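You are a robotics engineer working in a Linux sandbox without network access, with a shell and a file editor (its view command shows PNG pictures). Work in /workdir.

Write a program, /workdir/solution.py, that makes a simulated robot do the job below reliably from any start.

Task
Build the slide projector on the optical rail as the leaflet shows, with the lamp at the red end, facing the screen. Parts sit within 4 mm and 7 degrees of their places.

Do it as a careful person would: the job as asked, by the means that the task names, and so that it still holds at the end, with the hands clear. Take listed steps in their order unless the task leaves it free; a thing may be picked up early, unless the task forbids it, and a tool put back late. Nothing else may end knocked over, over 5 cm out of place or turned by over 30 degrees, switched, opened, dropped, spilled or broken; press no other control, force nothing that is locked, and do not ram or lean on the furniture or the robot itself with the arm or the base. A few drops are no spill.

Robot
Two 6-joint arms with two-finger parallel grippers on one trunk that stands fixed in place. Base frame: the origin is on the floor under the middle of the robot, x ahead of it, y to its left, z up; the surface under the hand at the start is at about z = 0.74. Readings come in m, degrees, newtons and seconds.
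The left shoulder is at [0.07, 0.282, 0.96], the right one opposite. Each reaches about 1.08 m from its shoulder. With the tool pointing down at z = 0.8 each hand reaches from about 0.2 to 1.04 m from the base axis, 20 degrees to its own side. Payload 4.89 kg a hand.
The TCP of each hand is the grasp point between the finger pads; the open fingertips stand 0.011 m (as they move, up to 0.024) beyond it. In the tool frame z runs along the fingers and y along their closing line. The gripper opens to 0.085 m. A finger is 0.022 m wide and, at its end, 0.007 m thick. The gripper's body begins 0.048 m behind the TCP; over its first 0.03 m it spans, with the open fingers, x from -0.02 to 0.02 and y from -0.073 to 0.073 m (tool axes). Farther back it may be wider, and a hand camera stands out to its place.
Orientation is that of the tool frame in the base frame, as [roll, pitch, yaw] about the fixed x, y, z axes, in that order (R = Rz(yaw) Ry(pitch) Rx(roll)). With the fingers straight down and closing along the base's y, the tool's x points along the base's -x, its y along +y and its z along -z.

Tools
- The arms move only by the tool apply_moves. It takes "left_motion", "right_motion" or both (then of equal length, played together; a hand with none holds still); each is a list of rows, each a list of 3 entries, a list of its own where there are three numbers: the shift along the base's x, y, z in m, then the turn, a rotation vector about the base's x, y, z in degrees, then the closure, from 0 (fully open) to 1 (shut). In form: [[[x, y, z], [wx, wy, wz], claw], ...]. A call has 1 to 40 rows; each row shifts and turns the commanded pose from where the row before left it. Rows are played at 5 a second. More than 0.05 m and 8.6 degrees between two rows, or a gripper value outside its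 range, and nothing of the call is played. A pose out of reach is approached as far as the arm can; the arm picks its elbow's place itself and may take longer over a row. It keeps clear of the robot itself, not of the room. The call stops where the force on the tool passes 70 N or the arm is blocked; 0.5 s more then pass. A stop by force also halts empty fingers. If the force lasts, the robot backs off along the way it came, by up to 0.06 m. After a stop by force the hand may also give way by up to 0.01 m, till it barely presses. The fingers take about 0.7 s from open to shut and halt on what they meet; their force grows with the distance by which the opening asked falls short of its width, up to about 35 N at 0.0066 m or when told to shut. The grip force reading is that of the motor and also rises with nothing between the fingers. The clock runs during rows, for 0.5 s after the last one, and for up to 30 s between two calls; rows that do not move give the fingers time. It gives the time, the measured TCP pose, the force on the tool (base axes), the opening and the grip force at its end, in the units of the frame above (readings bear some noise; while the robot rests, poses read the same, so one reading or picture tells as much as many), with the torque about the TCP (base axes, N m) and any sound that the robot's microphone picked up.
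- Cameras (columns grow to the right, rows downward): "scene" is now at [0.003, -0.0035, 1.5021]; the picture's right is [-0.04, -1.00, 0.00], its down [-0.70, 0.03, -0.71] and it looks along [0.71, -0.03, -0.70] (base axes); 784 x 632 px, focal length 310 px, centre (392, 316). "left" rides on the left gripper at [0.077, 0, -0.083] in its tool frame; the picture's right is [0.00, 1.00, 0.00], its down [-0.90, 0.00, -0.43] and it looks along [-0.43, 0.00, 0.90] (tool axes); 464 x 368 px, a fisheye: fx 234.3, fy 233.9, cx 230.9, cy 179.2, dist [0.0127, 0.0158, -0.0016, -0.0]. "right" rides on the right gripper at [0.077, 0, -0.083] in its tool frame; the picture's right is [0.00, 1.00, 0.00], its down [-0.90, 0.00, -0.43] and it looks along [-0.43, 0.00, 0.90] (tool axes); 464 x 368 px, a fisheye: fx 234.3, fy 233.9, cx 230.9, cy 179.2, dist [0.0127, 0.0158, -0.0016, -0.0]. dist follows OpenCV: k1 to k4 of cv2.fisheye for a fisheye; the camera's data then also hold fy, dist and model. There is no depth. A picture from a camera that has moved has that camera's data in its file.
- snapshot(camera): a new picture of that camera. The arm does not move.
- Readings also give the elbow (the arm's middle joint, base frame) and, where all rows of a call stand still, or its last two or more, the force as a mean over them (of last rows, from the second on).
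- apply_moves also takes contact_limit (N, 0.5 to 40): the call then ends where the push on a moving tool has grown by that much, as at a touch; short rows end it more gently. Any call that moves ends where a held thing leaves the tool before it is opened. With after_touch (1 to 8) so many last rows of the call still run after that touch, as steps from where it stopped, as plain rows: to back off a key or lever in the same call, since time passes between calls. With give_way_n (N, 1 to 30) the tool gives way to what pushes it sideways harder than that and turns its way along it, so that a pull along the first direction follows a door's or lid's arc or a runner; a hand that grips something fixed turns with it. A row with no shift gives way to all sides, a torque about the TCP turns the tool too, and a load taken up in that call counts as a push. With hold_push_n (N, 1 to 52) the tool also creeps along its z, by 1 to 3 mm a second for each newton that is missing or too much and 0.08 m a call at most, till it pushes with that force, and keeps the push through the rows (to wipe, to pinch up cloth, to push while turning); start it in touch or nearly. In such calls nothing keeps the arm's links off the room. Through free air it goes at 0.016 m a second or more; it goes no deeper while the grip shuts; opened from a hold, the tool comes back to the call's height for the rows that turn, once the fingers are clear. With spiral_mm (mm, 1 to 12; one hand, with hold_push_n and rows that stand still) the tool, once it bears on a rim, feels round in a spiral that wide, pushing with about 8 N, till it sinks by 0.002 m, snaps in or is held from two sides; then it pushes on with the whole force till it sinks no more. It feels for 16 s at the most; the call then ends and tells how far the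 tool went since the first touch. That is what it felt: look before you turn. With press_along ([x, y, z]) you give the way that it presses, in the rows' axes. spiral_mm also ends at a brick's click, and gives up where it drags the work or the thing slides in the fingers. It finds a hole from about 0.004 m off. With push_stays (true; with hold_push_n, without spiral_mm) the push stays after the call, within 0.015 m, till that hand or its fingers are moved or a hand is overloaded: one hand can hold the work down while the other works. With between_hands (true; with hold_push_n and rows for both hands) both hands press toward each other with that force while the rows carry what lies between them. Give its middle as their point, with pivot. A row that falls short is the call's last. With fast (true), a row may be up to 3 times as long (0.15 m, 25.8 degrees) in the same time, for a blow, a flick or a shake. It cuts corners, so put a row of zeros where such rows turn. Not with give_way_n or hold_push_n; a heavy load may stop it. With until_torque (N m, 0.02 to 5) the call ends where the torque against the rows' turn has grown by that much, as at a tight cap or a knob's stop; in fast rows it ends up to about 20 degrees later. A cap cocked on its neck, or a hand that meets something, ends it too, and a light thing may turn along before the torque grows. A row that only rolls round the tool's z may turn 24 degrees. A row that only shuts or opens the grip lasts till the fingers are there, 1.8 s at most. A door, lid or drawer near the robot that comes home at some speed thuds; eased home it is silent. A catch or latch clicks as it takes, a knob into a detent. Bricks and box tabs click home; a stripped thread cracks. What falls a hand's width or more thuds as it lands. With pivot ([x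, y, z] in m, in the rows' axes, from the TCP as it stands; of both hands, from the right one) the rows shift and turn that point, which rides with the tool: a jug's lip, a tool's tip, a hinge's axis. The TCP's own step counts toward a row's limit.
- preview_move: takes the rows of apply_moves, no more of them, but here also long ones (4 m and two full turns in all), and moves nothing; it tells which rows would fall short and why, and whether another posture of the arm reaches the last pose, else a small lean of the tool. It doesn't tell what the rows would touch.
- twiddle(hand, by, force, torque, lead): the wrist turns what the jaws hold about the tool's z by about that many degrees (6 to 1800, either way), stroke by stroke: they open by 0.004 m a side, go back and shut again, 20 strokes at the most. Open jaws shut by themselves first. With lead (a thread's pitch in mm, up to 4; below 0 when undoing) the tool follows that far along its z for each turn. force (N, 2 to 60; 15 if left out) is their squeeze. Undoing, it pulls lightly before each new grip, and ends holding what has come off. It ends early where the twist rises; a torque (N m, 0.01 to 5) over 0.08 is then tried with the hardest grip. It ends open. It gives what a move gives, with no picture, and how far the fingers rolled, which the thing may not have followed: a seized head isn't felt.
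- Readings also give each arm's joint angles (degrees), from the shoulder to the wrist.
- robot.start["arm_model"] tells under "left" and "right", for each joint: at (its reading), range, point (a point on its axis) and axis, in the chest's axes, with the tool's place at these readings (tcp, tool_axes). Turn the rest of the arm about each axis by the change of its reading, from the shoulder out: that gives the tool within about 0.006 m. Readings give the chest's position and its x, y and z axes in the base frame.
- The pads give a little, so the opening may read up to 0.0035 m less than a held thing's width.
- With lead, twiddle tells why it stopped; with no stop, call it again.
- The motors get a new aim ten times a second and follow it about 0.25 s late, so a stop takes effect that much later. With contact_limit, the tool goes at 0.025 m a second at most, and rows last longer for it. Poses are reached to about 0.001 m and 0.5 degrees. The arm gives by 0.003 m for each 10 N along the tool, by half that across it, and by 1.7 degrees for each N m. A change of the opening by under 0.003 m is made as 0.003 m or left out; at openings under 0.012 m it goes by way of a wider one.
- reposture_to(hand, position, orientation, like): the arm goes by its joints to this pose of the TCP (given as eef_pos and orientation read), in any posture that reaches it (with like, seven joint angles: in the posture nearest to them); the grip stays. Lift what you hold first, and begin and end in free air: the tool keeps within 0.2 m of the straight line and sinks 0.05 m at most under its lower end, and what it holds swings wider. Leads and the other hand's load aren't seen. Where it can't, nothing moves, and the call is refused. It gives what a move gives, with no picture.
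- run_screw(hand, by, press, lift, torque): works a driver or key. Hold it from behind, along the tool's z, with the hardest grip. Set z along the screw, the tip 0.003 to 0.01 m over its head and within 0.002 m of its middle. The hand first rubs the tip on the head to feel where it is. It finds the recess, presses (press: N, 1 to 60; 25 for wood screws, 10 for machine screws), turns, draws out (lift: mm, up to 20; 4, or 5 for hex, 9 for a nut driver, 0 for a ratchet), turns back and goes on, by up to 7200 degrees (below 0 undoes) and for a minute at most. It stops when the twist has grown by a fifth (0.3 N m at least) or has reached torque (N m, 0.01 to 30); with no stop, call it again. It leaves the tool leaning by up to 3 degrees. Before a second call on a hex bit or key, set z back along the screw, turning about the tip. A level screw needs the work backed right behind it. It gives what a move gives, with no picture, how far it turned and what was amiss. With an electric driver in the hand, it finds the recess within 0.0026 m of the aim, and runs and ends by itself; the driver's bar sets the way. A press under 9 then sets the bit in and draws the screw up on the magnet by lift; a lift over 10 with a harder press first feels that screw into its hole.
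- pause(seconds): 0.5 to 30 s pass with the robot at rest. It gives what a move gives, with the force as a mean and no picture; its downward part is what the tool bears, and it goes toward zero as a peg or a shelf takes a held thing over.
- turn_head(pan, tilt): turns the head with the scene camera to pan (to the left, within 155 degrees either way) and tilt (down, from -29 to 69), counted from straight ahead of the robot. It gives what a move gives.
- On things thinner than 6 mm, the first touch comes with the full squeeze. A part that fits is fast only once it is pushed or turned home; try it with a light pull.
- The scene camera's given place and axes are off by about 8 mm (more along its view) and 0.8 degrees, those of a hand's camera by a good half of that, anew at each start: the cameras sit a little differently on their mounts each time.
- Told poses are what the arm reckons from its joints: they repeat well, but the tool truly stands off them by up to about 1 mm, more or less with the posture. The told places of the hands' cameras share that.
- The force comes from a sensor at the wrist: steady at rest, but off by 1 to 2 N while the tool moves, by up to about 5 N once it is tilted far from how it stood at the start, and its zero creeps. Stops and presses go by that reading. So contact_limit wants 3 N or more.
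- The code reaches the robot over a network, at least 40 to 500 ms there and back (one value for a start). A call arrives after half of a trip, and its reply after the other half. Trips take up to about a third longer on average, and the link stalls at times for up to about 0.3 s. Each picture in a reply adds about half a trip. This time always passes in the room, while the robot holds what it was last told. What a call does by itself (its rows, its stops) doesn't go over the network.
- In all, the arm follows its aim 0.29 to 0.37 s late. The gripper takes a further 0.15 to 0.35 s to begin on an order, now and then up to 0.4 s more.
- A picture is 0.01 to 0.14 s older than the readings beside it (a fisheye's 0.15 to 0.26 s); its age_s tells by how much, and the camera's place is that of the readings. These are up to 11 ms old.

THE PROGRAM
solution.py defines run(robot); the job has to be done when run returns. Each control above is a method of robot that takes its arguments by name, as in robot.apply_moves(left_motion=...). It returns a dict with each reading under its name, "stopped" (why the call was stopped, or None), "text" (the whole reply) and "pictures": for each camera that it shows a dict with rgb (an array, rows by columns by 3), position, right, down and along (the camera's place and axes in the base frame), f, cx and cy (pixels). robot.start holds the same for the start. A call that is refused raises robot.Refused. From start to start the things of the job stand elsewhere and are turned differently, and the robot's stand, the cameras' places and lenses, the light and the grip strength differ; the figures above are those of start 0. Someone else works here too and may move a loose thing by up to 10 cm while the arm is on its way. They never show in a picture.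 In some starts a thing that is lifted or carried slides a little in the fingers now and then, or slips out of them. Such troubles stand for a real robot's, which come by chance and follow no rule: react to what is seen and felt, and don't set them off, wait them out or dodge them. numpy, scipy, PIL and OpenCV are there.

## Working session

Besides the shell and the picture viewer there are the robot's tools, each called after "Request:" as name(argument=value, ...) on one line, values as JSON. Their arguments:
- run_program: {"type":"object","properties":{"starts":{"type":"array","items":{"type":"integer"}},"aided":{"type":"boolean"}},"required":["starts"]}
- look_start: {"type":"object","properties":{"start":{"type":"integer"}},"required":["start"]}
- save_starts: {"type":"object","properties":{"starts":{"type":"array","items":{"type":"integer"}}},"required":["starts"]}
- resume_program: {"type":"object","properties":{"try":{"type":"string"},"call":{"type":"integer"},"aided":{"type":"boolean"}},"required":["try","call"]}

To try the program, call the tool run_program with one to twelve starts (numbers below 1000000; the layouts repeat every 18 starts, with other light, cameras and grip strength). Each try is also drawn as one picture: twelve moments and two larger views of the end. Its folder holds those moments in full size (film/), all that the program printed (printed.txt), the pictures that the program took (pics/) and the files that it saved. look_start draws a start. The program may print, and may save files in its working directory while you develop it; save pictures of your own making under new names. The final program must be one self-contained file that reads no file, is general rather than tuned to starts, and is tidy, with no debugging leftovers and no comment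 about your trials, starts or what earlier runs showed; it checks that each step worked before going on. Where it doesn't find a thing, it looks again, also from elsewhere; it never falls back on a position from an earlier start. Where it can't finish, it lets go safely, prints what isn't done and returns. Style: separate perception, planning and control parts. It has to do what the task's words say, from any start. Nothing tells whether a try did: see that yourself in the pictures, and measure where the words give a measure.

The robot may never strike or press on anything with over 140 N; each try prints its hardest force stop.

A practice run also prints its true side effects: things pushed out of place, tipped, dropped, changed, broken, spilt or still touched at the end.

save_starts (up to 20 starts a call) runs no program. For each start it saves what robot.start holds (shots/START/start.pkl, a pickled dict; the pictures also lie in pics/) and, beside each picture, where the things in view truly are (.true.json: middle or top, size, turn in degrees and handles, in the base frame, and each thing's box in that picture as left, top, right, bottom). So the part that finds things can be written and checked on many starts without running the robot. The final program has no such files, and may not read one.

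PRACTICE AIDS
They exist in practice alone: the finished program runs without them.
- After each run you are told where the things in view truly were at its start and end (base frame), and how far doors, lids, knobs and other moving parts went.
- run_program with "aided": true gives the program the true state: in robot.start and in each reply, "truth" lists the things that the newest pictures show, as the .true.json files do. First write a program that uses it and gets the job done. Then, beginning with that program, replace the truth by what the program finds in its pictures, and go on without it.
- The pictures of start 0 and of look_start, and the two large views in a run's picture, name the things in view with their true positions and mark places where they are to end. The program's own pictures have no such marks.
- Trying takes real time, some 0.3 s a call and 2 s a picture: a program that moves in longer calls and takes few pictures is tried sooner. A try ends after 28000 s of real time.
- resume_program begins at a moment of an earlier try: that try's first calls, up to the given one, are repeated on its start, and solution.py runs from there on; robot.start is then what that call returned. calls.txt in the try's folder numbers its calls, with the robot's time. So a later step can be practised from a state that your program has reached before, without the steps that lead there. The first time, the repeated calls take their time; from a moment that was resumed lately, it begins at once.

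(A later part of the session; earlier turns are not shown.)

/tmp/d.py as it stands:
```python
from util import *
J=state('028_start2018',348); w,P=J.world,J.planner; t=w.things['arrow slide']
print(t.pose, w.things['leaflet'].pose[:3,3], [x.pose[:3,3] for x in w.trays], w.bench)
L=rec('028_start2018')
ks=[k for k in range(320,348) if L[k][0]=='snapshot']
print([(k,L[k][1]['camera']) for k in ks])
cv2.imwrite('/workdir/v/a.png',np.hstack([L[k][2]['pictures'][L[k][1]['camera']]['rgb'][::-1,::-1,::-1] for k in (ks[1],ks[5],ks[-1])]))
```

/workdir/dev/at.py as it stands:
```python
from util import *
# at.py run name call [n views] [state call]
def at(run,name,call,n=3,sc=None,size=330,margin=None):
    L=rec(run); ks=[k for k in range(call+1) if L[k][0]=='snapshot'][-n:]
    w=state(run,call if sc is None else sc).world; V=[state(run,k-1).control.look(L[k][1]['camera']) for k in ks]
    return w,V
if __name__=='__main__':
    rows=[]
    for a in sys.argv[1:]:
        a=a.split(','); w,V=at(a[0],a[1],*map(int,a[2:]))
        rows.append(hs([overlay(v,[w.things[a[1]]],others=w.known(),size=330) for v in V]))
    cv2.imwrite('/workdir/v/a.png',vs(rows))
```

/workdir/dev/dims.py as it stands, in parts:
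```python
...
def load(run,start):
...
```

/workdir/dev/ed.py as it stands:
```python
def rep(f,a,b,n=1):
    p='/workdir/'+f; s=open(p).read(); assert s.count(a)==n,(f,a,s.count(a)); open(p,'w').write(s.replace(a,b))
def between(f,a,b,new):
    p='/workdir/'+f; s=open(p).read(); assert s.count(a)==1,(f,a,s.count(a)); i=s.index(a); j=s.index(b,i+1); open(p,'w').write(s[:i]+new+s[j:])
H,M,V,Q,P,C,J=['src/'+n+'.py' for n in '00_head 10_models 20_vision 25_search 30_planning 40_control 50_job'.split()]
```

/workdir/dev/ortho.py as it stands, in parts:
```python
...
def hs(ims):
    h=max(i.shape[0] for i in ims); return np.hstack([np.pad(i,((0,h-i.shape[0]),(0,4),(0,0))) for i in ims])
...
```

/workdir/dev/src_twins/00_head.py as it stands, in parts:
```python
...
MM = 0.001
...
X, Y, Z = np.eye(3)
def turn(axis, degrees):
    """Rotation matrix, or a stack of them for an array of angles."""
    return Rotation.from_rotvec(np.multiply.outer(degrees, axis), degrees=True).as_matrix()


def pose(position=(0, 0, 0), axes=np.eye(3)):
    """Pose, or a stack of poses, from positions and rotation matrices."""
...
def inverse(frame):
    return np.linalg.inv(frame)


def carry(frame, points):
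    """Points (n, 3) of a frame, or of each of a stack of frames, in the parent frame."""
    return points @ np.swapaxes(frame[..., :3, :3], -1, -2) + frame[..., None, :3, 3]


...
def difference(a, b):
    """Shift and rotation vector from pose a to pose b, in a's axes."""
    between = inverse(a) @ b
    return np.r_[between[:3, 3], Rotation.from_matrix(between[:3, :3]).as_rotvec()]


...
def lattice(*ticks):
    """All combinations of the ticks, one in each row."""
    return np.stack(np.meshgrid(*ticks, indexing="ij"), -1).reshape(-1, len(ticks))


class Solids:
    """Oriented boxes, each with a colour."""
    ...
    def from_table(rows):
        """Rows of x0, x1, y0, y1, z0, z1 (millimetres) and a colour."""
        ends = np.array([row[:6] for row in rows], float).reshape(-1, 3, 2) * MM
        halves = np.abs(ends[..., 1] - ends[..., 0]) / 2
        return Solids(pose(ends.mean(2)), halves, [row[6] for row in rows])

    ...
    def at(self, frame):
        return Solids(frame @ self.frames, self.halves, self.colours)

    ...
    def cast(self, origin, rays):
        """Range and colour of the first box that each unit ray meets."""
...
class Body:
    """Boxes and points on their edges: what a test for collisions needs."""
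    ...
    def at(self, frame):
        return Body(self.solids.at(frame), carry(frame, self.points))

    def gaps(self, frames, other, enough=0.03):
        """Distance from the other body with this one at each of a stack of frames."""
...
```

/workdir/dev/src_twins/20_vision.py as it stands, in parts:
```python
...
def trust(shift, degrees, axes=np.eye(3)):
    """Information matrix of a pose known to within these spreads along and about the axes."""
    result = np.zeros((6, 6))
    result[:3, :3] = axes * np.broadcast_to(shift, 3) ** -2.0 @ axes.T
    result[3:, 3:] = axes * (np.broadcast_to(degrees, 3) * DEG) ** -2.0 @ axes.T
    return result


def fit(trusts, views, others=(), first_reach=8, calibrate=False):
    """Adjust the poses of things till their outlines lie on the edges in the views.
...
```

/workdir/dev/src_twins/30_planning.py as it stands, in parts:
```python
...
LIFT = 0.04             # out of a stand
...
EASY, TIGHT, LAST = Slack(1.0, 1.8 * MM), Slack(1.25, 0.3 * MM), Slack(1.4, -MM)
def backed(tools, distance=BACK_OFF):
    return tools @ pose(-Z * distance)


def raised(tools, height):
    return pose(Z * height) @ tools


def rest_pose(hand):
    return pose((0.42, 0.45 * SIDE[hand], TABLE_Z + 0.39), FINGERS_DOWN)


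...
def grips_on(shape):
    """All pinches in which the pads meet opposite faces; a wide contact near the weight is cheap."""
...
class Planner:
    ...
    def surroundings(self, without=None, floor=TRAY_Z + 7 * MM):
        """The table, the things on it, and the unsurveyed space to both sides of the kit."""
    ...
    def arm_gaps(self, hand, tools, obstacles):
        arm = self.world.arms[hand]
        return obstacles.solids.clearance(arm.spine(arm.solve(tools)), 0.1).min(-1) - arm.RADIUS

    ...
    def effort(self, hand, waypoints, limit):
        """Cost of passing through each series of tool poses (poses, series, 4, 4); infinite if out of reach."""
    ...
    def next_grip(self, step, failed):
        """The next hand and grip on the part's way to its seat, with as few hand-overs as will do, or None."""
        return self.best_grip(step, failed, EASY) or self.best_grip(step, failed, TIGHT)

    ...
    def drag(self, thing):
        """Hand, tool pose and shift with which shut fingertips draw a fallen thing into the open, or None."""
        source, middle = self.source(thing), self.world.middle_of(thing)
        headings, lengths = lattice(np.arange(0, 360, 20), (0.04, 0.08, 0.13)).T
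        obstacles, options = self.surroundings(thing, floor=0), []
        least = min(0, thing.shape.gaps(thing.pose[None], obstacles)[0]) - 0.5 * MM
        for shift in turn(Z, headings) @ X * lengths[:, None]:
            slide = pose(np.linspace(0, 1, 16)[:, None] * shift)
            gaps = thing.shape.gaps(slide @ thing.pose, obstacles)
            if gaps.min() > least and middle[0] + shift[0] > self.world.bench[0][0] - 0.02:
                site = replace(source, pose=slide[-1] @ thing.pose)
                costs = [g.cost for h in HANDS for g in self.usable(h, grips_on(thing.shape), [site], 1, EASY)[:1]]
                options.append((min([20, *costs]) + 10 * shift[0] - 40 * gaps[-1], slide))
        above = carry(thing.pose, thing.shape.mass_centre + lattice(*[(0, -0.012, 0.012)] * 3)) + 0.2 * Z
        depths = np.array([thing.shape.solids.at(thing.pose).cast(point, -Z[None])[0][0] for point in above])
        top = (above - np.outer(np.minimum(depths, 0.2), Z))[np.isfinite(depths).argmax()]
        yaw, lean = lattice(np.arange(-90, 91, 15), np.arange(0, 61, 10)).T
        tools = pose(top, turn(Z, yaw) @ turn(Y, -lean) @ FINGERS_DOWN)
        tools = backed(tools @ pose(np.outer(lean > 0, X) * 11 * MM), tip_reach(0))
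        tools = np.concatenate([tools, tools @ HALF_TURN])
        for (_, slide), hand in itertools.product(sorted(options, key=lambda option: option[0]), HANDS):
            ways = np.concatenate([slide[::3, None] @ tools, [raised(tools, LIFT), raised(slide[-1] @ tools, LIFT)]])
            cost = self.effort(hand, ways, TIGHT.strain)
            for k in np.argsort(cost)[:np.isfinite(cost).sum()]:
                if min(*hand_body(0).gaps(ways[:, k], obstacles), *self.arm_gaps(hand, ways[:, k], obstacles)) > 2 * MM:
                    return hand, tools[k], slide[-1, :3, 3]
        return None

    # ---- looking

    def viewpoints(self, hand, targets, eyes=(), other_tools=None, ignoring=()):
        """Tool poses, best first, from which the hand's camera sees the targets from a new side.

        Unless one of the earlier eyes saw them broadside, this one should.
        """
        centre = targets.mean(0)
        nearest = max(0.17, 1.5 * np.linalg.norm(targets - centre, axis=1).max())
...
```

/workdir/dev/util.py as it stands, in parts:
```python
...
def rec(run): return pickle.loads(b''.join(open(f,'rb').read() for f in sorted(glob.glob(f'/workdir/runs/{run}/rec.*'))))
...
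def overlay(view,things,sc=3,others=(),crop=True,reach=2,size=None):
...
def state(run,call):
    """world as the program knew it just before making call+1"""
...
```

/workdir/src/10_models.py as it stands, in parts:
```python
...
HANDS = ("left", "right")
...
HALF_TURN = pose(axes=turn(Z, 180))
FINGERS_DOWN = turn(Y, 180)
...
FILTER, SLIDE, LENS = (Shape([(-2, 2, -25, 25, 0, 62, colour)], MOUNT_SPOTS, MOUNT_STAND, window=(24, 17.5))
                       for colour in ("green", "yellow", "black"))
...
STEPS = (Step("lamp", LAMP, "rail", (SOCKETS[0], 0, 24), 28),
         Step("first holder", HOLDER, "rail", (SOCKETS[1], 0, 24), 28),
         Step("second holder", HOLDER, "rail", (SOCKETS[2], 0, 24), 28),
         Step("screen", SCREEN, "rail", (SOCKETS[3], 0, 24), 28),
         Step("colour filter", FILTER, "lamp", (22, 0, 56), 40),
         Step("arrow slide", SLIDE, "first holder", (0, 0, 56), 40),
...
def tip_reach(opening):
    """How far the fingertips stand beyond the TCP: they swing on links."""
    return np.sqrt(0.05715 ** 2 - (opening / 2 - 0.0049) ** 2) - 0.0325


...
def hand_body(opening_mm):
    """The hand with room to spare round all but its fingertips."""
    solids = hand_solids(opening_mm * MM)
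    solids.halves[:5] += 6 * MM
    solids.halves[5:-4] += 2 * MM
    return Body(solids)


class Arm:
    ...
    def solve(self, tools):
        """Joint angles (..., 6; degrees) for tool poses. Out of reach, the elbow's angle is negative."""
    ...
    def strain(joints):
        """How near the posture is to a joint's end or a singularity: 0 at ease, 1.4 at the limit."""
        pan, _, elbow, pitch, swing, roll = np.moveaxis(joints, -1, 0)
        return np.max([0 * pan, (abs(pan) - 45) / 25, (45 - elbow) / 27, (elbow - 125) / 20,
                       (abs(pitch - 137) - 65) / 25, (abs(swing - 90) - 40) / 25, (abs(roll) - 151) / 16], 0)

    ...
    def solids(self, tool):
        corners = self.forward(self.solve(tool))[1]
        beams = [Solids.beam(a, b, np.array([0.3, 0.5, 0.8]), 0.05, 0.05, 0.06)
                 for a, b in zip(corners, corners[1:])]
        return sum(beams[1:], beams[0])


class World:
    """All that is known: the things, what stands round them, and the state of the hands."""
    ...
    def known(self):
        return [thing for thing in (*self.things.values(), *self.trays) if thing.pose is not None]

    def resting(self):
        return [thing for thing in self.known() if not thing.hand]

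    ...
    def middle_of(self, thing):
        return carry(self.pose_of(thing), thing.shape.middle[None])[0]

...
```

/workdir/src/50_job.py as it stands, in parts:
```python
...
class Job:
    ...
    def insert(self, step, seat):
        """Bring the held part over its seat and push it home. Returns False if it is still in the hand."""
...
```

View /workdir/v/a.png

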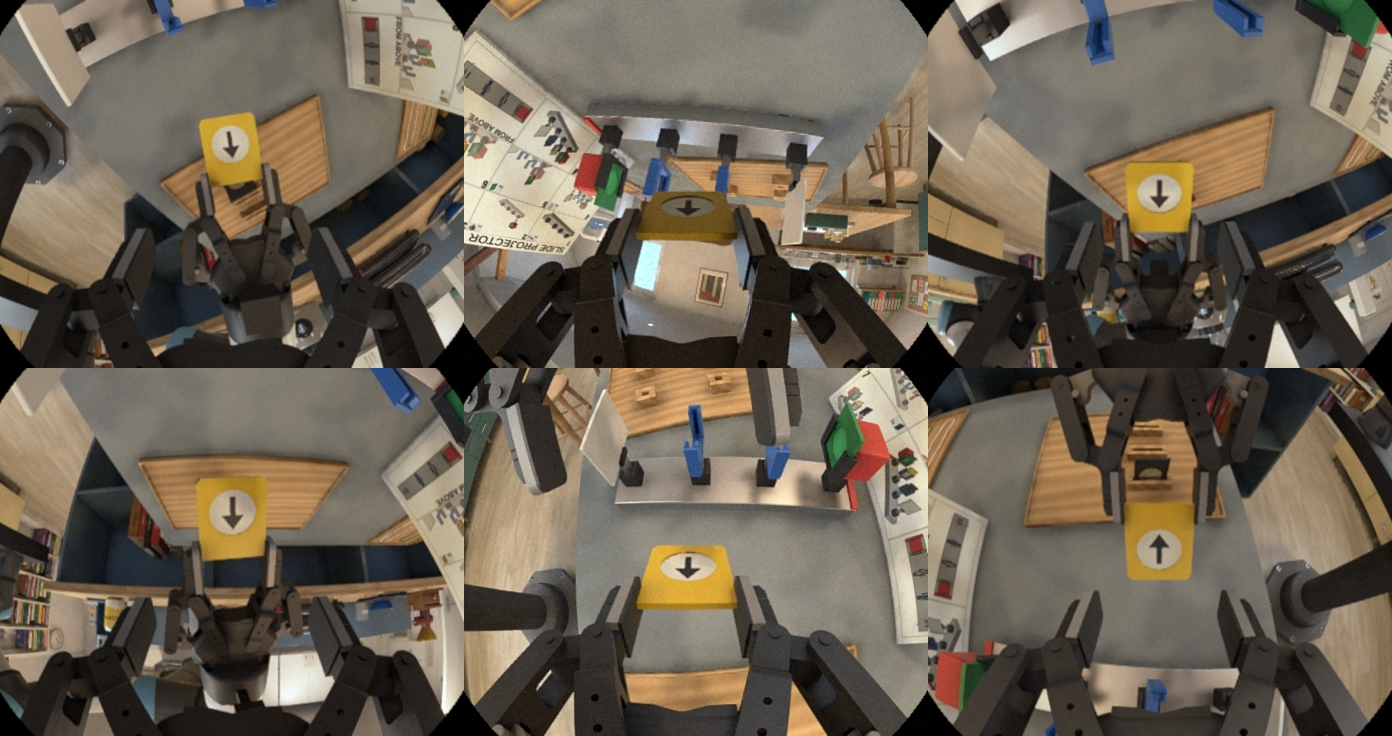

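```bash
cd /workdir/dev && cp /tmp/d.py d.py && cat >> d.py <<'E'
self,thing=P,t
source, middle = self.source(thing), w.middle_of(thing)
obstacles=self.surroundings(thing, floor=0)
print('middle',middle,'gap',thing.shape.gaps(thing.pose[None], obstacles))
above = carry(thing.pose, thing.shape.mass_centre + lattice(*[(0, -0.012, 0.012)] * 3)) + 0.2 * Z
depths = np.array([thing.shape.solids.at(thing.pose).cast(point, -Z[None])[0][0] for point in above])
top = (above - np.outer(np.minimum(depths, 0.2), Z))[np.isfinite(depths).argmax()]
yaw, lean = lattice(np.arange(-90, 91, 15), np.arange(0, 71, 10)).T
tools = pose(top, turn(Z, yaw) @ turn(Y, -lean) @ FINGERS_DOWN)
tools = backed(tools @ pose(np.outer(lean > 0, X) * 11 * MM), tip_reach(0))
for T in (tools, tools@HALF_TURN):
  for h in HANDS:
    a=w.arms[h]; st=a.strain(a.solve(T)); st2=a.strain(a.solve(raised(T,LIFT)))
    k=np.argsort(st)[:6]
    print(h,[(yaw[i].item(),lean[i].item(),round(st[i].item(),2),round(st2[i].item(),2),round(hand_body(0).gaps(T[i:i+1],obstacles)[0].item(),3),round(self.arm_gaps(h,T[i:i+1],obstacles)[0].item(),3)) for i in k])
print(TIGHT,EASY,LAST)
E
python3 d.py; cd ..; grep -n "class Arm" -A62 src/10_models.py | cut -d- -f2-
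```

```text
[[ 0.0032  0.9483 -0.3173  1.08  ]
 [ 0.0024 -0.3173 -0.9483 -0.0707]
 [-1.      0.0023 -0.0032  0.742 ]
 [ 0.      0.      0.      1.    ]] [1.1204 0.0723 0.7444] [array([0.8737, 0.3738, 0.74  ]), array([ 0.8793, -0.2439,  0.74  ])] (array([ 0.8002, -0.3081,  0.7664]), array([0.9344, 0.4262, 0.8076]))
[(321, 'left'), (323, 'left'), (325, 'left'), (327, 'left'), (329, 'left'), (332, 'right'), (334, 'right'), (336, 'right'), (338, 'right'), (340, 'right'), (343, 'right'), (345, 'right'), (347, 'right')]
middle [ 1.0702 -0.1001  0.7419] gap [-0.0001]
left [(-30, 60, 2.11, 2.03, 0.012, -0.054), (-30, 50, 2.13, 2.08, 0.014, -0.046), (-15, 60, 2.19, 2.1, -0.002, -0.06), (-45, 60, 2.2, 2.12, -0.003, -0.052), (-15, 50, 2.2, 2.14, 0.001, -0.049), (-45, 50, 2.21, 2.15, -0.001, -0.038)]
right [(15, 60, 0.44, 0.3, -0.008, -0.049), (15, 50, 0.46, 0.36, -0.006, -0.032), (30, 60, 0.49, 0.35, -0.009, -0.039), (30, 50, 0.5, 0.4, -0.005, -0.018), (15, 70, 0.66, 0.45, -0.015, -0.055), (0, 50, 0.69, 0.57, -0.009, -0.035)]
left [(-30, 60, 2.11, 2.03, 0.012, -0.054), (-30, 50, 2.13, 2.08, 0.014, -0.046), (-15, 60, 2.19, 2.1, -0.002, -0.06), (-45, 60, 2.2, 2.12, -0.005, -0.052), (-15, 50, 2.2, 2.14, 0.001, -0.049), (-45, 50, 2.21, 2.15, -0.001, -0.038)]
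right [(30, 40, 0.79, 0.71, -0.0, 0.006), (30, 50, 0.79, 0.79, -0.005, -0.018), (45, 50, 0.83, 0.71, -0.004, -0.042), (45, 60, 0.86, 0.67, -0.002, -0.056), (30, 60, 0.98, 0.98, -0.009, -0.039), (0, 40, 1.22, 1.22, 0.001, 0.011)]
Slack(strain=1.25, gap=0.0003) Slack(strain=1.0, gap=0.0018000000000000002) Slack(strain=1.4, gap=-0.001)
159:class Arm:
    """Closed-form kinematics of an arm, elbow up. The right arm is solved as a mirrored left one."""
    RADIUS = 0.06

    def __init__(self, hand, start):
        model = start["arm_model"][hand]
        self.mirror = np.diag([1, SIDE[hand], 1, 1])
        points = np.array([*model["point"], model["tcp"]])[[0, 1, 3, 4, 5, 6, 7]]
        links, sideways = np.diff(points, axis=0), np.array(model["axis"][1])
        self.base = (points[0] + start["chest position"]) @ self.mirror[:3, :3]
        self.offset = abs((points[4] - points[0]) @ sideways)
        self.upper, self.fore = np.linalg.norm(np.cross(links[1:3], sideways), axis=1)
        self.wrist, self.tool = np.abs(np.array(model["axis"][5:]) @ (points[6] - points[4]))

    def solve(self, tools):
        """Joint angles (..., 6; degrees) for tool poses. Out of reach, the elbow's angle is negative."""
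        tools = self.mirror @ tools @ self.mirror
        x, z = tools[..., :3, 0], tools[..., :3, 2]
        centre = tools[..., :3, 3] - self.tool * z - self.base
        away = np.maximum(np.hypot(centre[..., 0], centre[..., 1]), self.offset)
        heading = np.arctan2(centre[..., 1], centre[..., 0]) + np.arcsin(self.offset / away)
        ahead, side = self.plane(heading)
        link = unit(np.cross(z, side))
        dip = np.arctan2(-link[..., 2], (link * ahead).sum(-1))
        out, up = (centre * ahead).sum(-1) - self.wrist * np.cos(dip), centre[..., 2] + self.wrist * np.sin(dip)
        cosine = (out ** 2 + up ** 2 - self.upper ** 2 - self.fore ** 2) / (2 * self.upper * self.fore)
        elbow = np.arccos(np.clip(cosine, -1, 1)) - np.maximum(cosine - 1, 0)
        shoulder = np.arctan2(out, up) - np.arctan2(np.sin(elbow), self.upper / self.fore + np.cos(elbow))
        swing = np.arccos(np.clip(-(z * side).sum(-1), -1, 1))
        roll = np.arctan2((x * np.cross(z, link)).sum(-1), -(x * link).sum(-1))
        return np.stack([-heading, shoulder, elbow, shoulder + elbow - dip, swing, roll], -1) / DEG

    def forward(self, joints):
        """Tool poses, and the corners (..., 7, 3) of the arm from the shoulder to the flange."""
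        pan, shoulder, elbow, pitch, swing, roll = np.moveaxis(joints * DEG, -1, 0)[..., None]
        ahead, side = self.plane(-pan[..., 0])
        dip = shoulder + elbow - pitch
        link = np.cos(dip) * ahead - np.sin(dip) * Z
        z = np.sin(swing) * np.cross(side, link) - np.cos(swing) * side
        x = np.sin(roll) * np.cross(z, link) - np.cos(roll) * link
        corners = self.base + np.cumsum(np.stack([
            -self.offset * side, self.upper * (np.sin(shoulder) * ahead + np.cos(shoulder) * Z), self.offset * side,
            self.fore * (np.sin(shoulder + elbow) * ahead + np.cos(shoulder + elbow) * Z), -self.offset * side,
            self.wrist * link, 0.04 * z, (self.tool - 0.04) * z], -2), -2)
        tools = pose(corners[..., -1, :], np.stack([x, np.cross(z, x), z], -1))
        return self.mirror @ tools @ self.mirror, corners[..., :-1, :] @ self.mirror[:3, :3]

    @staticmethod
    def plane(heading):
        cos, sin = np.cos(heading)[..., None], np.sin(heading)[..., None]
        return cos * X + sin * Y, cos * Y - sin * X

    @staticmethod
    def strain(joints):
        """How near the posture is to a joint's end or a singularity: 0 at ease, 1.4 at the limit."""
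        pan, _, elbow, pitch, swing, roll = np.moveaxis(joints, -1, 0)
        return np.max([0 * pan, (abs(pan) - 45) / 25, (45 - elbow) / 27, (elbow - 125) / 20,
                       (abs(pitch - 137) - 65) / 25, (abs(swing - 90) - 40) / 25, (abs(roll) - 151) / 16], 0)

    def spine(self, joints):
        """Points (..., n, 3) along the middle of the links; the last twelve are in the wrist."""
        corners = self.forward(joints)[1]
        return np.concatenate([np.linspace(corners[..., k, :], corners[..., k + 1, :], count, axis=-2)
```

View /workdir/v/a.png

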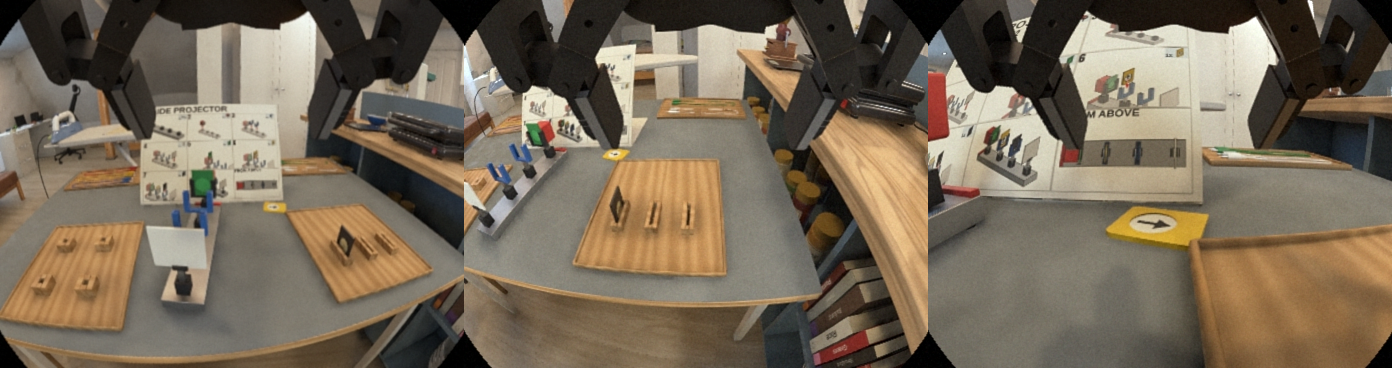

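```bash
cd /workdir/dev && nproc && ls ../runs/*/states.pkl | wc -l && cat > dragbench.py <<'E'
from util import *
import multiprocessing as mp
def final_world(run):
    s=int(run.split('start')[1])%18; st=pickle.load(open(f'/workdir/shots/{s}/start.pkl','rb')); w=World(st)
    ST=pickle.load(open(f'/workdir/runs/{run}/states.pkl','rb')); d=next(x for x in ST if x['bench'] is not None); e=ST[-1]
    for n in w.things: w.things[n].pose=(d if n in('lens','arrow slide') else e)['things'][n][0]
    for t,p in zip(w.trays,e['trays']): t.pose=p
    w.bench=d['bench']; w.tools={h:rest_pose(h) for h in HANDS}; return w
def case(a):
    run,seed=a; w=final_world(run); P=Planner(w); t=w.things['arrow slide']; step=STEPS[5]; rng=np.random.default_rng(seed)
    if any(x.pose is None for x in w.things.values()): return None
    while True:
        p=np.array([rng.uniform(w.bench[0][0]-.06,w.things['leaflet'].pose[0,3]),rng.uniform(w.bench[0][1]-.08,w.things['rail'].pose[1,3]+.12),.742])
        R=turn(Z,rng.uniform(0,360))@turn(Y,90); t.pose=pose(p-R@t.shape.middle,R)
        for tr in w.trays:
            if (abs(carry(inverse(tr.pose),p[None])[0][:2])<(.13,.155)).all(): t.pose[2,3]=tr.pose[2,3]+.007
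        if t.shape.gaps(t.pose[None],P.surroundings(t,floor=0))[0]>0: break
    t0=time.process_time(); n=0; start=t.pose
    while n<6:
        if P.next_grip(step,[]): return run,seed,p,n,True,time.process_time()-t0
        d=P.drag(t)
        if d is None: break
        t.pose=pose(d[2])@t.pose; n+=1
    return run,seed,p,n,False,time.process_time()-t0
if __name__=='__main__':
    runs={int(r.split('start')[1].split('/')[0])%18:r.split('/')[-2] for r in sorted(glob.glob('/workdir/runs/01[45]_*/states.pkl'))}
    runs[2]='028_start2018'
    grips_on(SLIDE)
    with mp.Pool(int(sys.argv[1])) as pool: R=[r for r in pool.map(case,[(r,k*100+s) for s,r in runs.items() for k in range(int(sys.argv[2]))],1) if r]
    print(len(runs),len(R),'direct',sum(r[4] and r[3]==0 for r in R),'dragged',sum(r[4] and r[3]>0 for r in R),'failed',sum(not r[4] for r in R),'max cpu',max(r[5] for r in R))
    print([(r[0][9:],r[1],*r[2][:2].round(2).tolist(),r[3]) for r in R if not r[4]])
E
time OMP_NUM_THREADS=1 OPENBLAS_NUM_THREADS=1 python3 dragbench.py 3 12
```

```text
2
64
15 180 direct 140 dragged 34 failed 6 max cpu 7.466085033999999
[('108', 600, 1.05, -0.02, 0), ('100', 210, 0.93, -0.37, 0), ('100', 710, 1.05, -0.33, 6), ('102', 512, 1.06, -0.06, 0), ('102', 912, 1.1, -0.2, 0), ('2018', 202, 1.09, -0.19, 0)]
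real	2m49.233s
user	5m24.006s
sys	0m2.749s
```

```bash
cd /workdir && python3 - <<'E'
import sys; sys.path.insert(0,'dev')
from ed import *
between(P,'        above = carry(thing.pose, thing.shape.mass_centre + lattice','    # ---- looking','''        touches = {hand: self.touches(hand, thing, obstacles) for hand in HANDS}
        for (_, slide), hand in itertools.product(sorted(options, key=lambda option: option[0]), HANDS):
            for first in range(0, len(touches[hand]), 50):
                tools = touches[hand][first:first + 50]
                ways = np.concatenate([slide[::3, None] @ tools, [raised(slide[-1] @ tools, LIFT)]])
                for way in ways.swapaxes(0, 1)[np.isfinite(self.effort(hand, ways, TIGHT.strain))][::5]:
                    if self.room_when_shut(hand, way, obstacles).all():
                        return hand, way[0], slide[-1, :3, 3]
        return None

    def touches(self, hand, thing, obstacles):
        """Tool poses, best first, in which the hand's shut fingertips rest on the thing."""
        offsets = lattice(*[np.linspace(-0.018, 0.018, 5)] * 2, [0.2])
        above = carry(thing.pose, thing.shape.mass_centre[None]) + offsets
        depths = np.array([thing.shape.solids.at(thing.pose).cast(point, -Z[None])[0][0] for point in above])
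        hit = np.isfinite(depths)
        yaw, lean = lattice(np.arange(-90, 91, 15), np.arange(0, 71, 5)).T
        tools = pose(axes=turn(Z, yaw) @ turn(Y, -lean) @ FINGERS_DOWN) @ pose(np.outer(lean > 0, X) * 11 * MM)
        tools = backed(np.concatenate([tools, tools @ HALF_TURN]), tip_reach(0))
        off_centre = np.repeat(np.linalg.norm(offsets[hit, :2], axis=1), len(tools))
        tools = (pose(above[hit] - np.outer(depths[hit], Z))[:, None] @ tools).reshape(-1, 4, 4)
        cost = self.effort(hand, [tools, raised(tools, LIFT)], TIGHT.strain) + off_centre / 0.01
        tools = tools[np.argsort(cost)[:np.isfinite(cost).sum()]]
        for height in (0, LIFT):
            tools = tools[self.room_when_shut(hand, raised(tools, height), obstacles)]
        return tools

    def room_when_shut(self, hand, tools, obstacles):
        return np.minimum(hand_body(0).gaps(tools, obstacles), self.arm_gaps(hand, tools, obstacles)) > 2 * MM

''')
E
grep -n "class Body" -A32 src/00_head.py src/10_models.py | cut -d- -f3-; grep -n "def clearance" -A16 src/00_head.py src/10_models.py | cut -d- -f3-; cd dev; cat > d.py <<'E'
from util import *
import resource
J=state('028_start2018',348); w,P=J.world,J.planner; t=w.things['arrow slide']
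for k in range(5):
    t0=time.process_time()
    g=P.next_grip(STEPS[5],[])
    if g: print('grip'); break
    d=P.drag(t); print(d and (d[0],d[1][:3,2],d[2]),time.process_time()-t0, resource.getrusage(0).ru_maxrss/1e3)
    if not d: break
    t.pose=pose(d[2])@t.pose
t.pose=pose((-.25,0,0))@t.pose; t0=time.process_time(); print(len(P.touches('right',t,P.surroundings(t,floor=0))),time.process_time()-t0,resource.getrusage(0).ru_maxrss/1e3)
E
python3 d.py
```

```text
src/00_head.py:170:class Body:
    """Boxes and points on their edges: what a test for collisions needs."""

    def __init__(self, solids, points=None):
        if points is None:
            points = solids.wire(12 * MM)
            points = points[solids.clearance(points) > -0.5 * MM]
        self.solids, self.points = solids, points

    def __add__(self, other):
        return Body(self.solids + other.solids, np.concatenate([self.points, other.points]))

    def at(self, frame):
        return Body(self.solids.at(frame), carry(frame, self.points))

    def gaps(self, frames, other, enough=0.03):
        """Distance from the other body with this one at each of a stack of frames."""
        result = other.solids.clearance(carry(frames, self.points[::11]), MM).min(1)
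        unsure = result > -MM
        if unsure.any():
            cloud = carry(frames[unsure], self.points)
            low, high = cloud[:, ::5].min((0, 1)) - 0.04, cloud[:, ::5].max((0, 1)) + 0.04
            near = other.points[((other.points > low) & (other.points < high)).all(1)]
            theirs = carry(inverse(frames[unsure]), near)
            result[unsure] = np.hstack([other.solids.clearance(cloud, enough),
                                        self.solids.clearance(theirs, enough)]).min(1)
        return result

src/00_head.py:130:    def clearance(self, points, enough=0.03):
        """Distance of each point (..., 3) from the nearest box, counted up to enough."""
        flat = points.reshape(-1, 3)
        result = np.full(len(flat), enough, float)
        spans = np.einsum("bij,bj->bi", np.abs(self.frames[:, :3, :3]), self.halves) + enough
        low, high = self.frames[:, :3, 3] - spans, self.frames[:, :3, 3] + spans
        x, y, z = columns = np.ascontiguousarray(flat.T)
        within = (low < columns.max(1, initial=-np.inf)) & (high > columns.min(1, initial=np.inf))
        for box in np.flatnonzero(within.all(1)):
            (x0, y0, z0), (x1, y1, z1) = low[box], high[box]
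            near = np.flatnonzero((z < z1) & (z > z0) & (x > x0) & (x < x1) & (y > y0) & (y < y1))
            if len(near):
                result[near] = np.minimum(result[near], self[box:box + 1].distances(flat[near])[0])
        return result.reshape(points.shape[:-1])

    def cast(self, origin, rays):
        """Range and colour of the first box that each unit ray meets."""
('right', array([ 0.554 ,  0.1485, -0.8192]), array([-0.0996,  0.0836,  0.    ])) 1.7925895710000002 361.608
grip
7878 2.2830049310000007 658.048
```

```bash
cd /workdir && python3 - <<'E'
import sys; sys.path.insert(0,'dev')
from ed import *
between(P,'            for first in range(0, len(touches[hand]), 50):','        return None\n\n    def touches','''            moves = np.array([*slide[::3], raised(slide[-1], LIFT)])
            reached = np.isfinite(self.effort(hand, moves[:, None] @ touches[hand], TIGHT.strain))
            tools = self.free_when_shut(hand, touches[hand][reached], moves, obstacles, 200)
            if len(tools):
                return hand, tools[0], slide[-1, :3, 3]
''')
between(P,'        for height in (0, LIFT):\n            tools = tools[self.room_when_shut','    # ---- looking','''        return self.free_when_shut(hand, tools, pose(np.outer((0, LIFT), Z)), obstacles, 2000)

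    def free_when_shut(self, hand, tools, moves, obstacles, most):
        """Of so many of the tool poses at most, those in which the shut hand has room after each of the moves."""
        tools = tools[::1 + len(tools) // most]
        for move in moves:
            if len(tools):
                gaps = hand_body(0).gaps(move @ tools, obstacles), self.arm_gaps(hand, move @ tools, obstacles)
                tools = tools[np.minimum(*gaps) > 2 * MM]
        return tools

''')
E
cd dev; python3 d.py; time OMP_NUM_THREADS=1 OPENBLAS_NUM_THREADS=1 python3 dragbench.py 2 12
```

```text
('right', array([ 0.554 ,  0.1485, -0.8192]), array([-0.0996,  0.0836,  0.    ])) 1.9439229050000002 361.752
grip
1582 0.6490059989999999 361.752
15 180 direct 140 dragged 35 failed 5 max cpu 8.037936919
[('108', 600, 1.05, -0.02, 0), ('100', 710, 1.05, -0.33, 6), ('102', 512, 1.06, -0.06, 0), ('102', 912, 1.1, -0.2, 0), ('2018', 202, 1.09, -0.19, 6)]
real	2m53.700s
user	5m24.039s
sys	0m2.167s
```

```bash
cd /workdir && python3 - <<'E'
import sys; sys.path.insert(0,'dev')
from ed import *
rep(P,'''        for shift in turn(Z, headings) @ X * lengths[:, None]:
            slide = pose(np.linspace(0, 1, 16)[:, None] * shift)
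''','''        low, high = np.minimum(self.world.bench[0] - 0.02, middle), np.maximum(self.world.bench[1] + 0.02, middle)
        inward = np.array([self.world.bench[0][0], np.mean(self.world.bench, 0)[1], middle[2]])
        for shift in turn(Z, headings) @ X * lengths[:, None]:
            slide, end = pose(np.linspace(0, 1, 16)[:, None] * shift), middle + shift
''')
rep(P,"middle[0] + shift[0] > self.world.bench[0][0] - 0.02:","end[0] > low[0] and low[1] < end[1] < high[1]:")
rep(P,"min([20, *costs]) + 10 * shift[0] - 40 * gaps[-1], slide)","min([20, *costs]) + 15 * np.linalg.norm(end - inward) - 40 * gaps[-1], slide)")
E
cd dev; cat > d.py <<'E'
from dragbench import *
import dragbench
keep=[]
_P=dragbench.Planner
class PP(_P):
    def __init__(s,w): super().__init__(w); keep.append(s)
dragbench.Planner=PP
for r,k in [('108',600),('100',710),('102',512),('102',912),('2018',202)]:
    run=sorted(glob.glob(f'/workdir/runs/0*_start{r}/states.pkl')); run=[x for x in run if x.split('/')[-2][:3] in('014','015','028')][-1].split('/')[-2]
    res=case((run,k)); print(res[2:]); P=keep[-1]; w=P.world; t=w.things['arrow slide']
    if res[4]: continue
    print('  rail',w.things['rail'].pose[:2,3],w.things['rail'].pose[:2,0],'tray',w.trays[1].pose[:2,3],'leaf',w.things['leaflet'].pose[:2,3],'at',w.middle_of(t))
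    ob=P.surroundings(t,floor=0); fl=Body(Solids.from_table([(0,1,0,1,0,1,'')]),np.zeros((0,3)))
    print('  ',{h:(len(P.touches(h,t,fl)),len(P.touches(h,t,ob))) for h in HANDS})
    T=P.touches('right',t,fl)
    if len(T): a,b=hand_body(0).gaps(T,ob),P.arm_gaps('right',T,ob); print('  best hand',a.max(),'arm',b.max(),'both',np.minimum(a,b).max())
E
python3 d.py
```

```text
(array([ 1.0525, -0.0212,  0.742 ]), 0, False, 1.2499385259999998)
  rail [0.8545 0.0027] [ 0.9907 -0.1361] tray [ 0.8095 -0.3063] leaf [ 1.0994 -0.0171] at [ 1.0525 -0.0212  0.742 ]
   {'left': (300, 0), 'right': (793, 0)}
  best hand 0.003366451046074072 arm 0.04000000000000001 both 0.002508916509672244
(array([ 1.0464, -0.3311,  0.742 ]), 6, False, 7.841804748)
  rail [0.8539 0.0622] [ 0.9229 -0.3849] tray [ 0.8099 -0.2403] leaf [1.0682 0.0776] at [ 1.0169 -0.1637  0.742 ]
   {'left': (0, 0), 'right': (1747, 382)}
  best hand 0.03 arm 0.04000000000000001 both 0.03
(array([ 1.0601, -0.059 ,  0.742 ]), 0, False, 0.736124199999999)
  rail [0.9034 0.0976] [-0.7754  0.6315] tray [ 0.8846 -0.1848] leaf [1.0993 0.1037] at [ 1.0601 -0.059   0.742 ]
   {'left': (4, 0), 'right': (931, 0)}
  best hand 0.00024190861160305627 arm 0.029772956703336906 both -0.001118988160676954
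(array([ 1.0964, -0.2018,  0.742 ]), 0, False, 1.0489114730000004)
  rail [0.9034 0.0976] [-0.7754  0.6315] tray [ 0.8846 -0.1848] leaf [1.0993 0.1037] at [ 1.0964 -0.2018  0.742 ]
   {'left': (0, 0), 'right': (1127, 0)}
  best hand 0.01962908177479284 arm -0.018294033159776013 both -0.018294033159776013
(array([ 1.0879, -0.1924,  0.742 ]), 6, False, 5.649368301999999)
  rail [0.9198 0.1123] [-0.9827  0.1854] tray [ 0.8799 -0.2439] leaf [1.1204 0.0723] at [ 1.0879 -0.1924  0.742 ]
   {'left': (0, 0), 'right': (1351, 36)}
  best hand 0.01671796132557797 arm 0.03551760493819761 both 0.008879710083330841
```

```bash
cd /workdir/dev; cat > d.py <<'E'
from dragbench import *
import dragbench
_P=dragbench.Planner
class PP(_P):
    def drag(s,t):
        d=super().drag(t); print('   ',s.world.middle_of(t)[:2],d and d[2][:2],t.shape.gaps(t.pose[None],s.surroundings(t,floor=0))); return d
dragbench.Planner=PP
for r,k in [('100',710),('2018',202)]:
    run=sorted(glob.glob(f'/workdir/runs/0*_start{r}/states.pkl')); run=[x for x in run if x.split('/')[-2][:3] in('014','015','028')][-1].split('/')[-2]
    print(case((run,k))[2:])
E
python3 d.py; cd ..; python3 - <<'E'
import sys; sys.path.insert(0,'dev')
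from ed import *
rep(P,"lattice(np.arange(0, 360, 20), (0.04, 0.08, 0.13))","lattice(np.arange(0, 360, 12), (0.02, 0.04, 0.08, 0.13))")
rep(P," - 40 * gaps[-1], slide)"," - 15 * gaps[-1], slide)")
E
cd dev; python3 d.py
```

```text
    [ 1.0464 -0.3311] [-0.0226  0.128 ] [0.03]
    [ 1.0238 -0.2031] [-0.0069  0.0394] [0.0195]
    [ 1.0169 -0.1637] [ 0.02   -0.0346] [0.012]
    [ 1.0369 -0.1983] [-0.02    0.0346] [0.0285]
    [ 1.0169 -0.1637] [ 0.02   -0.0346] [0.012]
    [ 1.0369 -0.1983] [-0.02    0.0346] [0.0285]
(array([ 1.0464, -0.3311,  0.742 ]), 6, False, 8.688968913)
    [ 1.0879 -0.1924] [ 0.0069 -0.0394] [0.0201]
    [ 1.0949 -0.2318] [-0.0069  0.0394] [0.0291]
    [ 1.0879 -0.1924] [ 0.0069 -0.0394] [0.0201]
    [ 1.0949 -0.2318] [-0.0069  0.0394] [0.0291]
    [ 1.0879 -0.1924] [ 0.0069 -0.0394] [0.0201]
    [ 1.0949 -0.2318] [-0.0069  0.0394] [0.0291]
(array([ 1.0879, -0.1924,  0.742 ]), 6, False, 6.792511761)
    [ 1.0464 -0.3311] [-0.0136  0.1293] [0.03]
    [ 1.0328 -0.2018] [-0.02    0.0346] [0.0284]
    [ 1.0128 -0.1672] [-0.0062  0.019 ] [0.008]
    [ 1.0066 -0.1482] [0.0084 0.0796] [0.0016]
    [ 1.015  -0.0686] [-0.13  0.  ] [0.0001]
(array([ 1.0464, -0.3311,  0.742 ]), 5, True, 10.621819714)
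    [ 1.0879 -0.1924] [-0.0124  0.038 ] [0.0201]
    [ 1.0755 -0.1544] [-0.0124  0.038 ] [0.0083]
    [ 1.0632 -0.1163] [-0.0084  0.0796] [0.0005]
    [ 1.0548 -0.0368] [-0.13  0.  ] [0.0267]
(array([ 1.0879, -0.1924,  0.742 ]), 4, True, 6.8176598309999985)
```

```bash
cd /workdir/dev; grep -a -E "^#(85|88|96|99|125|128) (held|confirm)" ../runs/028_start2018/log.txt | cut -c1-200; cat > d.py <<'E'
from util import *
from at import at
run='028_start2018'; L=rec(run)
for k in range(147,153):
    n,kw,r=L[k]
    if n=='apply_moves':
        rows=kw.get('left_motion') or kw.get('right_motion')
        print(k,list(kw),len(rows),r['left_eef_pos'],r['left_orientation'],r['left_force'],r['left_ft_torque'],r['left_joint angles'])
print(np.array([x[0]+x[1] for x in L[151][1]['left_motion']]).round(3))
w=state(run,151).world; print(w.middle_of(w.things['first holder']),w.middle_of(w.things['lamp']))
ims=[]
for c in (88,99):
    w,V=at(run,'lamp',c,2); ims+= [overlay(v,[w.things['lamp']],others=w.known(),size=340) for v in V]
    print([ (v.eye-w.middle_of(w.things['lamp'])) for v in V])
cv2.imwrite('/workdir/v/a.png',hs(ims))
E
python3 d.py
```

```text
#85 confirm rail [421. 413.] 0.96 [0.8 0.1]
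#85 held lamp {'lamp': [[162, 141], [112, 84]], 'rail': [[146, 138], [275, 275]]} [ 0.4  0.9  0.6  1.  -2.   1.1]
#88 confirm rail [419. 412.] 0.96 [0.2 0.1]
#88 held lamp {'lamp': [[163, 135], [111, 78]], 'rail': [[145, 141], [274, 272]]} [-0.3  0.2  0.3  0.8 -0.9  1. ]
#96 confirm rail [421. 414.] 0.96 [0.1 0.1]
#96 held lamp {'lamp': [[162, 115], [113, 78]], 'rail': [[146, 139], [274, 274]]} [-0.4  0.8  0.6  1.1 -0.2  2. ]
#99 confirm rail [420. 412.] 0.96 [0.2 0. ]
#99 held lamp {'lamp': [[163, 111], [113, 76]], 'rail': [[145, 139], [275, 273]]} [-0.7  0.2  0.4  0.7 -0.3  1.1]
#125 confirm rail [421. 412.] 0.96 [1.1 0.3]
#125 held lamp {'lamp': [[162, 146], [113, 106]], 'rail': [[146, 137], [274, 274]]} [-0.4  0.9  0.7  0.6 -0.4  0.8]
#128 confirm rail [421. 415.] 0.96 [0.1 0.1]
#128 held lamp {'lamp': [[162, 131], [113, 95]], 'rail': [[146, 140], [275, 275]]} [-0.8  0.1  0.2  0.1  0.9  0.5]
147 ['left_motion'] 3 [0.9288, 0.4184, 0.8243] [-180.0, 20.4, -88.0] [0.1, 0.0, 0.6] [0.01, 0.02, 0.02] [-3.2, 64.7, 0.0, 38.7, 103.9, 110.4, 88.8]
148 ['left_motion'] 11 [0.929, 0.4183, 0.8635] [-180.0, 20.4, -88.0] [0.0, 0.9, -1.0] [-0.08, 0.02, -0.01] [-3.2, 63.0, 0.0, 36.3, 99.7, 110.4, 88.8]
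149 ['left_motion'] 21 [0.9545, 0.1765, 0.9016] [-179.2, 16.3, -168.0] [-2.4, 1.3, -0.8] [-0.15, -0.34, -0.06] [8.2, 60.9, 0.0, 37.9, 114.4, 94.8, 19.4]
151 ['left_motion', 'contact_limit'] 8 [0.9497, 0.1216, 0.8884] [179.5, 19.2, 172.5] [-2.3, 0.8, -1.5] [-0.09, -0.37, -0.02] [10.7, 61.1, 0.0, 40.9, 121.1, 91.6, 3.1]
152 ['left_motion'] 19 [0.8004, 0.3864, 0.9654] [-179.3, -0.1, -179.5] [-0.8, 0.0, -0.8] [0.01, -0.13, 0.01] [-8.0, 35.9, 0.0, 68.3, 104.1, 89.4, -7.5]
[[-0.    -0.012 -0.003 -0.01  -0.482 -3.738]
 [-0.001 -0.011 -0.003  0.139 -0.52  -3.733]
 [-0.001 -0.011 -0.003  0.167 -0.566 -3.732]
 [-0.001 -0.011 -0.003  0.194 -0.613 -3.731]
 [-0.001 -0.011 -0.003  0.219 -0.661 -3.728]
 [-0.002 -0.011 -0.003  0.244 -0.709 -3.724]
 [ 0.     0.     0.     0.     0.     0.   ]
 [ 0.     0.     0.     0.     0.     0.   ]]
[0.9555 0.1203 0.858 ] [1.0403 0.09   0.8156]
[array([-0.1388,  0.0301,  0.055 ]), array([-0.0068, -0.2073,  0.1589])]
[array([-0.1366,  0.0381,  0.052 ]), array([-0.0072, -0.2074,  0.1599])]
```

View /workdir/v/a.png

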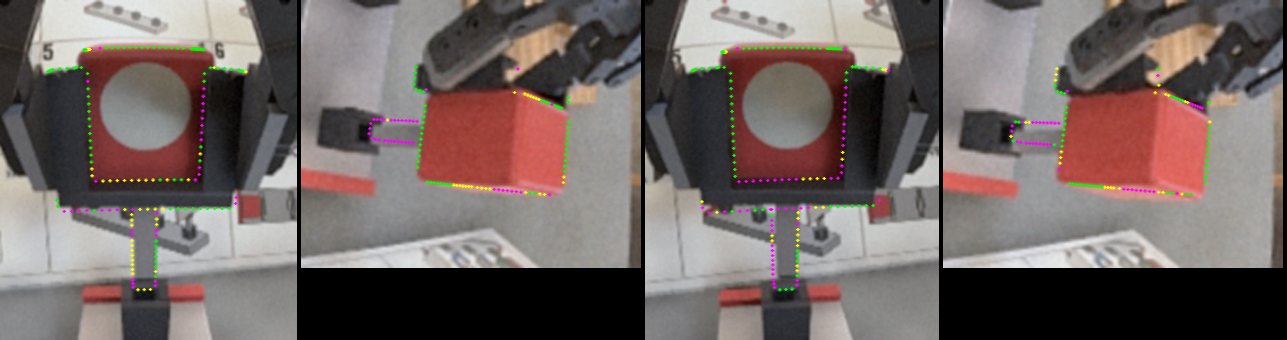

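```bash
cd /workdir; grep -n "^def find_edges" -A75 src/20_vision.py | cut -d- -f2-; cd dev; cat > d.py <<'E'
from util import *
from at import at
run='028_start2018'
w,V=at(run,'lamp',88,2,80); t=w.things['lamp']; p0=t.pose
w.tools=state(run,88).world.tools
print(p0)
bp=trust((5 * MM, MM, 5 * MM), (1.5, 10, 1.5), t.pose[:3, :3].T)
for name,vs_,reach in (('both',V,10),('own',V[:1],10),('other',V[1:],10),('both3',V,3)):
    t.pose=p0
    for k in range(3):
        s=fit({t:bp},vs_,w.resting(),reach)[t]; print(name,s.tolist(),(difference(inverse(p0),inverse(t.pose))*np.repeat([1000,57.3],3)).round(1))
E
python3 d.py
```

```text
161:def find_edges(view, outline, reach):
    """Offset (pixels, outward) and clarity (0 to 1) of the best edge across each outline sample."""
    steps = np.arange(-reach - 2.5, reach + 2.6, 0.5)
    across = outline.pixels[:, None] + outline.normals[:, None] * steps[:, None]
    along = (outline.normals[:, ::-1] * [1, -1])[:, None]
    profile = sum(view.read(across + side * along) for side in (-1, 0, 1)) / 3
    slope, light_slope = (np.linalg.norm(p[:, 6:-2] + p[:, 5:-3] - p[:, 3:-5] - p[:, 2:-6], axis=2)
                          for p in (profile, profile ** 2))
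    alike = np.zeros(profile.shape[:2])
    for colour in set(outline.colours):
        alike[outline.colours == colour] = likeness(profile[outline.colours == colour], colour)
    inner, outer = alike[:, 1:-9], alike[:, 9:-1]
    plain = np.isin(outline.colours, ("white", "steel"))[:, None]
    fitting = (0.2 + 0.85 * inner) * (1 - outer * np.where(plain, 0.3, 0.8))
    before, here, after = light_slope[:, :-2], light_slope[:, 1:-1], light_slope[:, 2:]
    offsets = steps[5:-5]
    merit = (here >= before) * (here > after) * np.minimum(slope, 0.25 + 0.1 * slope)[:, 1:-1] * fitting
    rows, best = np.arange(len(merit)), (merit * np.exp(-0.7 * (offsets / reach) ** 2)).argmax(1)
    before, here, after = before[rows, best], here[rows, best], after[rows, best]
    nudge = np.clip((after - before) / (4 * here - 2 * before - 2 * after + 1e-9), -0.5, 0.5)
    return offsets[best] + 0.5 * nudge, ramp(merit[rows, best], 0.02, 0.1)


def by_motion(outline, frame):
    """Pixels that each outline sample moves outward with a small move of the frame."""
    lever = np.cross(outline.points - frame[:3, 3], outline.outward)
    return np.hstack([outline.outward @ frame[:3, :3], lever @ frame[:3, :3]]) * outline.gain[:, None]


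def trust(shift, degrees, axes=np.eye(3)):
    """Information matrix of a pose known to within these spreads along and about the axes."""
    result = np.zeros((6, 6))
    result[:3, :3] = axes * np.broadcast_to(shift, 3) ** -2.0 @ axes.T
    result[3:, 3:] = axes * (np.broadcast_to(degrees, 3) * DEG) ** -2.0 @ axes.T
    return result


def fit(trusts, views, others=(), first_reach=8, calibrate=False):
    """Adjust the poses of things till their outlines lie on the edges in the views.

    trusts maps each thing to the information in its present pose. Each view may be a little off
    its told pose; with calibrate the cameras' mounts are adjusted too. Other things only hide.
    Returns for each thing and view the number of outline samples expected and found.
    """
    things = list(trusts)
    cameras = list(dict.fromkeys(view.camera for view in views)) if calibrate else []
    priors = [(thing.pose, trusts[thing]) for thing in things]
    priors += [(np.eye(4), trust(0.5 * MM, 0.08)) for _ in views]
    priors += [(np.eye(4), trust((4 * MM, 4 * MM, 7 * MM), 0.4)) for _ in cameras]
    for reach in np.geomspace(first_reach, 1.6, 7).round():
        now = [t.pose for t in things] + [v.wobble for v in views] + [c.mount for c in cameras]
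        normal, pull = np.zeros((len(now), 6, len(now), 6)), np.zeros((len(now), 6))
        for k, ((mean, information), current) in enumerate(zip(priors, now)):
            normal[k, :, k], pull[k] = information, information @ difference(current, mean)
        rows, offsets, weights = [np.zeros((0, len(now), 6))], [[]], [[]]
        support = {thing: np.zeros((len(views), 2)) for thing in things}
        for v, view in enumerate(views):
            scene = sum((t.shape.solids.at(view.pose_of(t)) for t in {*things, *others}), view.robot_solids)
            for k, thing in enumerate(things):
                outline = outline_of(thing.shape, view.pose_of(thing), view, scene)
                if not len(outline.gain):
                    continue
                offset, clarity = find_edges(view, outline, reach)
                block = np.zeros((len(offset), len(now), 6))
                block[:, k] = by_motion(outline, view.pose_of(thing))
                block[:, len(things) + v] = -by_motion(outline, view.pose)
                if calibrate:
                    block[:, len(things) + len(views) + cameras.index(view.camera)] = block[:, len(things) + v]
                rows.append(block)
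                offsets.append(offset)
                weights.append(clarity * np.where(outline.colours == "steel", 0.4, 1))
                support[thing][v] = len(offset), ((clarity > 0.3) & (np.abs(offset) < 1.2)).sum()
        steps = solve_robustly(np.concatenate(rows).reshape(-1, pull.size), np.concatenate(offsets),
                               np.concatenate(weights), normal.reshape(pull.size, -1), pull.ravel(), reach / 3)
        moved = iter(current @ small_move(step) for current, step in zip(now, steps.reshape(-1, 6)))
        for thing in things:
[[ 0.8643  0.0003 -0.503   0.0122]
 [-0.002  -1.     -0.004   0.0009]
 [-0.503   0.0045 -0.8642  0.0829]
 [ 0.      0.      0.      1.    ]]
both [[162.0, 136.0], [112.0, 77.0]] [ 0.6  0.7  0.7  0.8 -2.8  0.7]
both [[163.0, 137.0], [112.0, 79.0]] [ 0.4  0.8  0.8  1.1 -2.9  1.2]
both [[163.0, 138.0], [111.0, 79.0]] [ 0.2  1.1  0.9  1.6 -2.9  1.9]
own [[161.0, 132.0]] [ 1.3  0.2  0.1  0.2 -2.9 -0.1]
own [[161.0, 132.0]] [ 1.2  0.2  0.2  0.3 -3.  -0.1]
own [[161.0, 132.0]] [ 1.2  0.2  0.2  0.3 -3.  -0.1]
other [[112.0, 89.0]] [-2.9 -0.1 -0.1  0.3  1.2  1.4]
other [[111.0, 76.0]] [-1.3  0.8  0.6  1.3 -1.9  3.3]
other [[111.0, 78.0]] [-1.2  1.3  0.9  1.7 -2.1  3.7]
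both3 [[161.0, 136.0], [111.0, 69.0]] [ 0.7  0.5  0.7  0.6 -2.8  0.4]
both3 [[162.0, 135.0], [111.0, 70.0]] [ 0.5  0.7  0.8  0.9 -2.9  0.8]
both3 [[162.0, 135.0], [111.0, 74.0]] [ 0.5  0.7  0.8  1.  -2.9  0.9]
```

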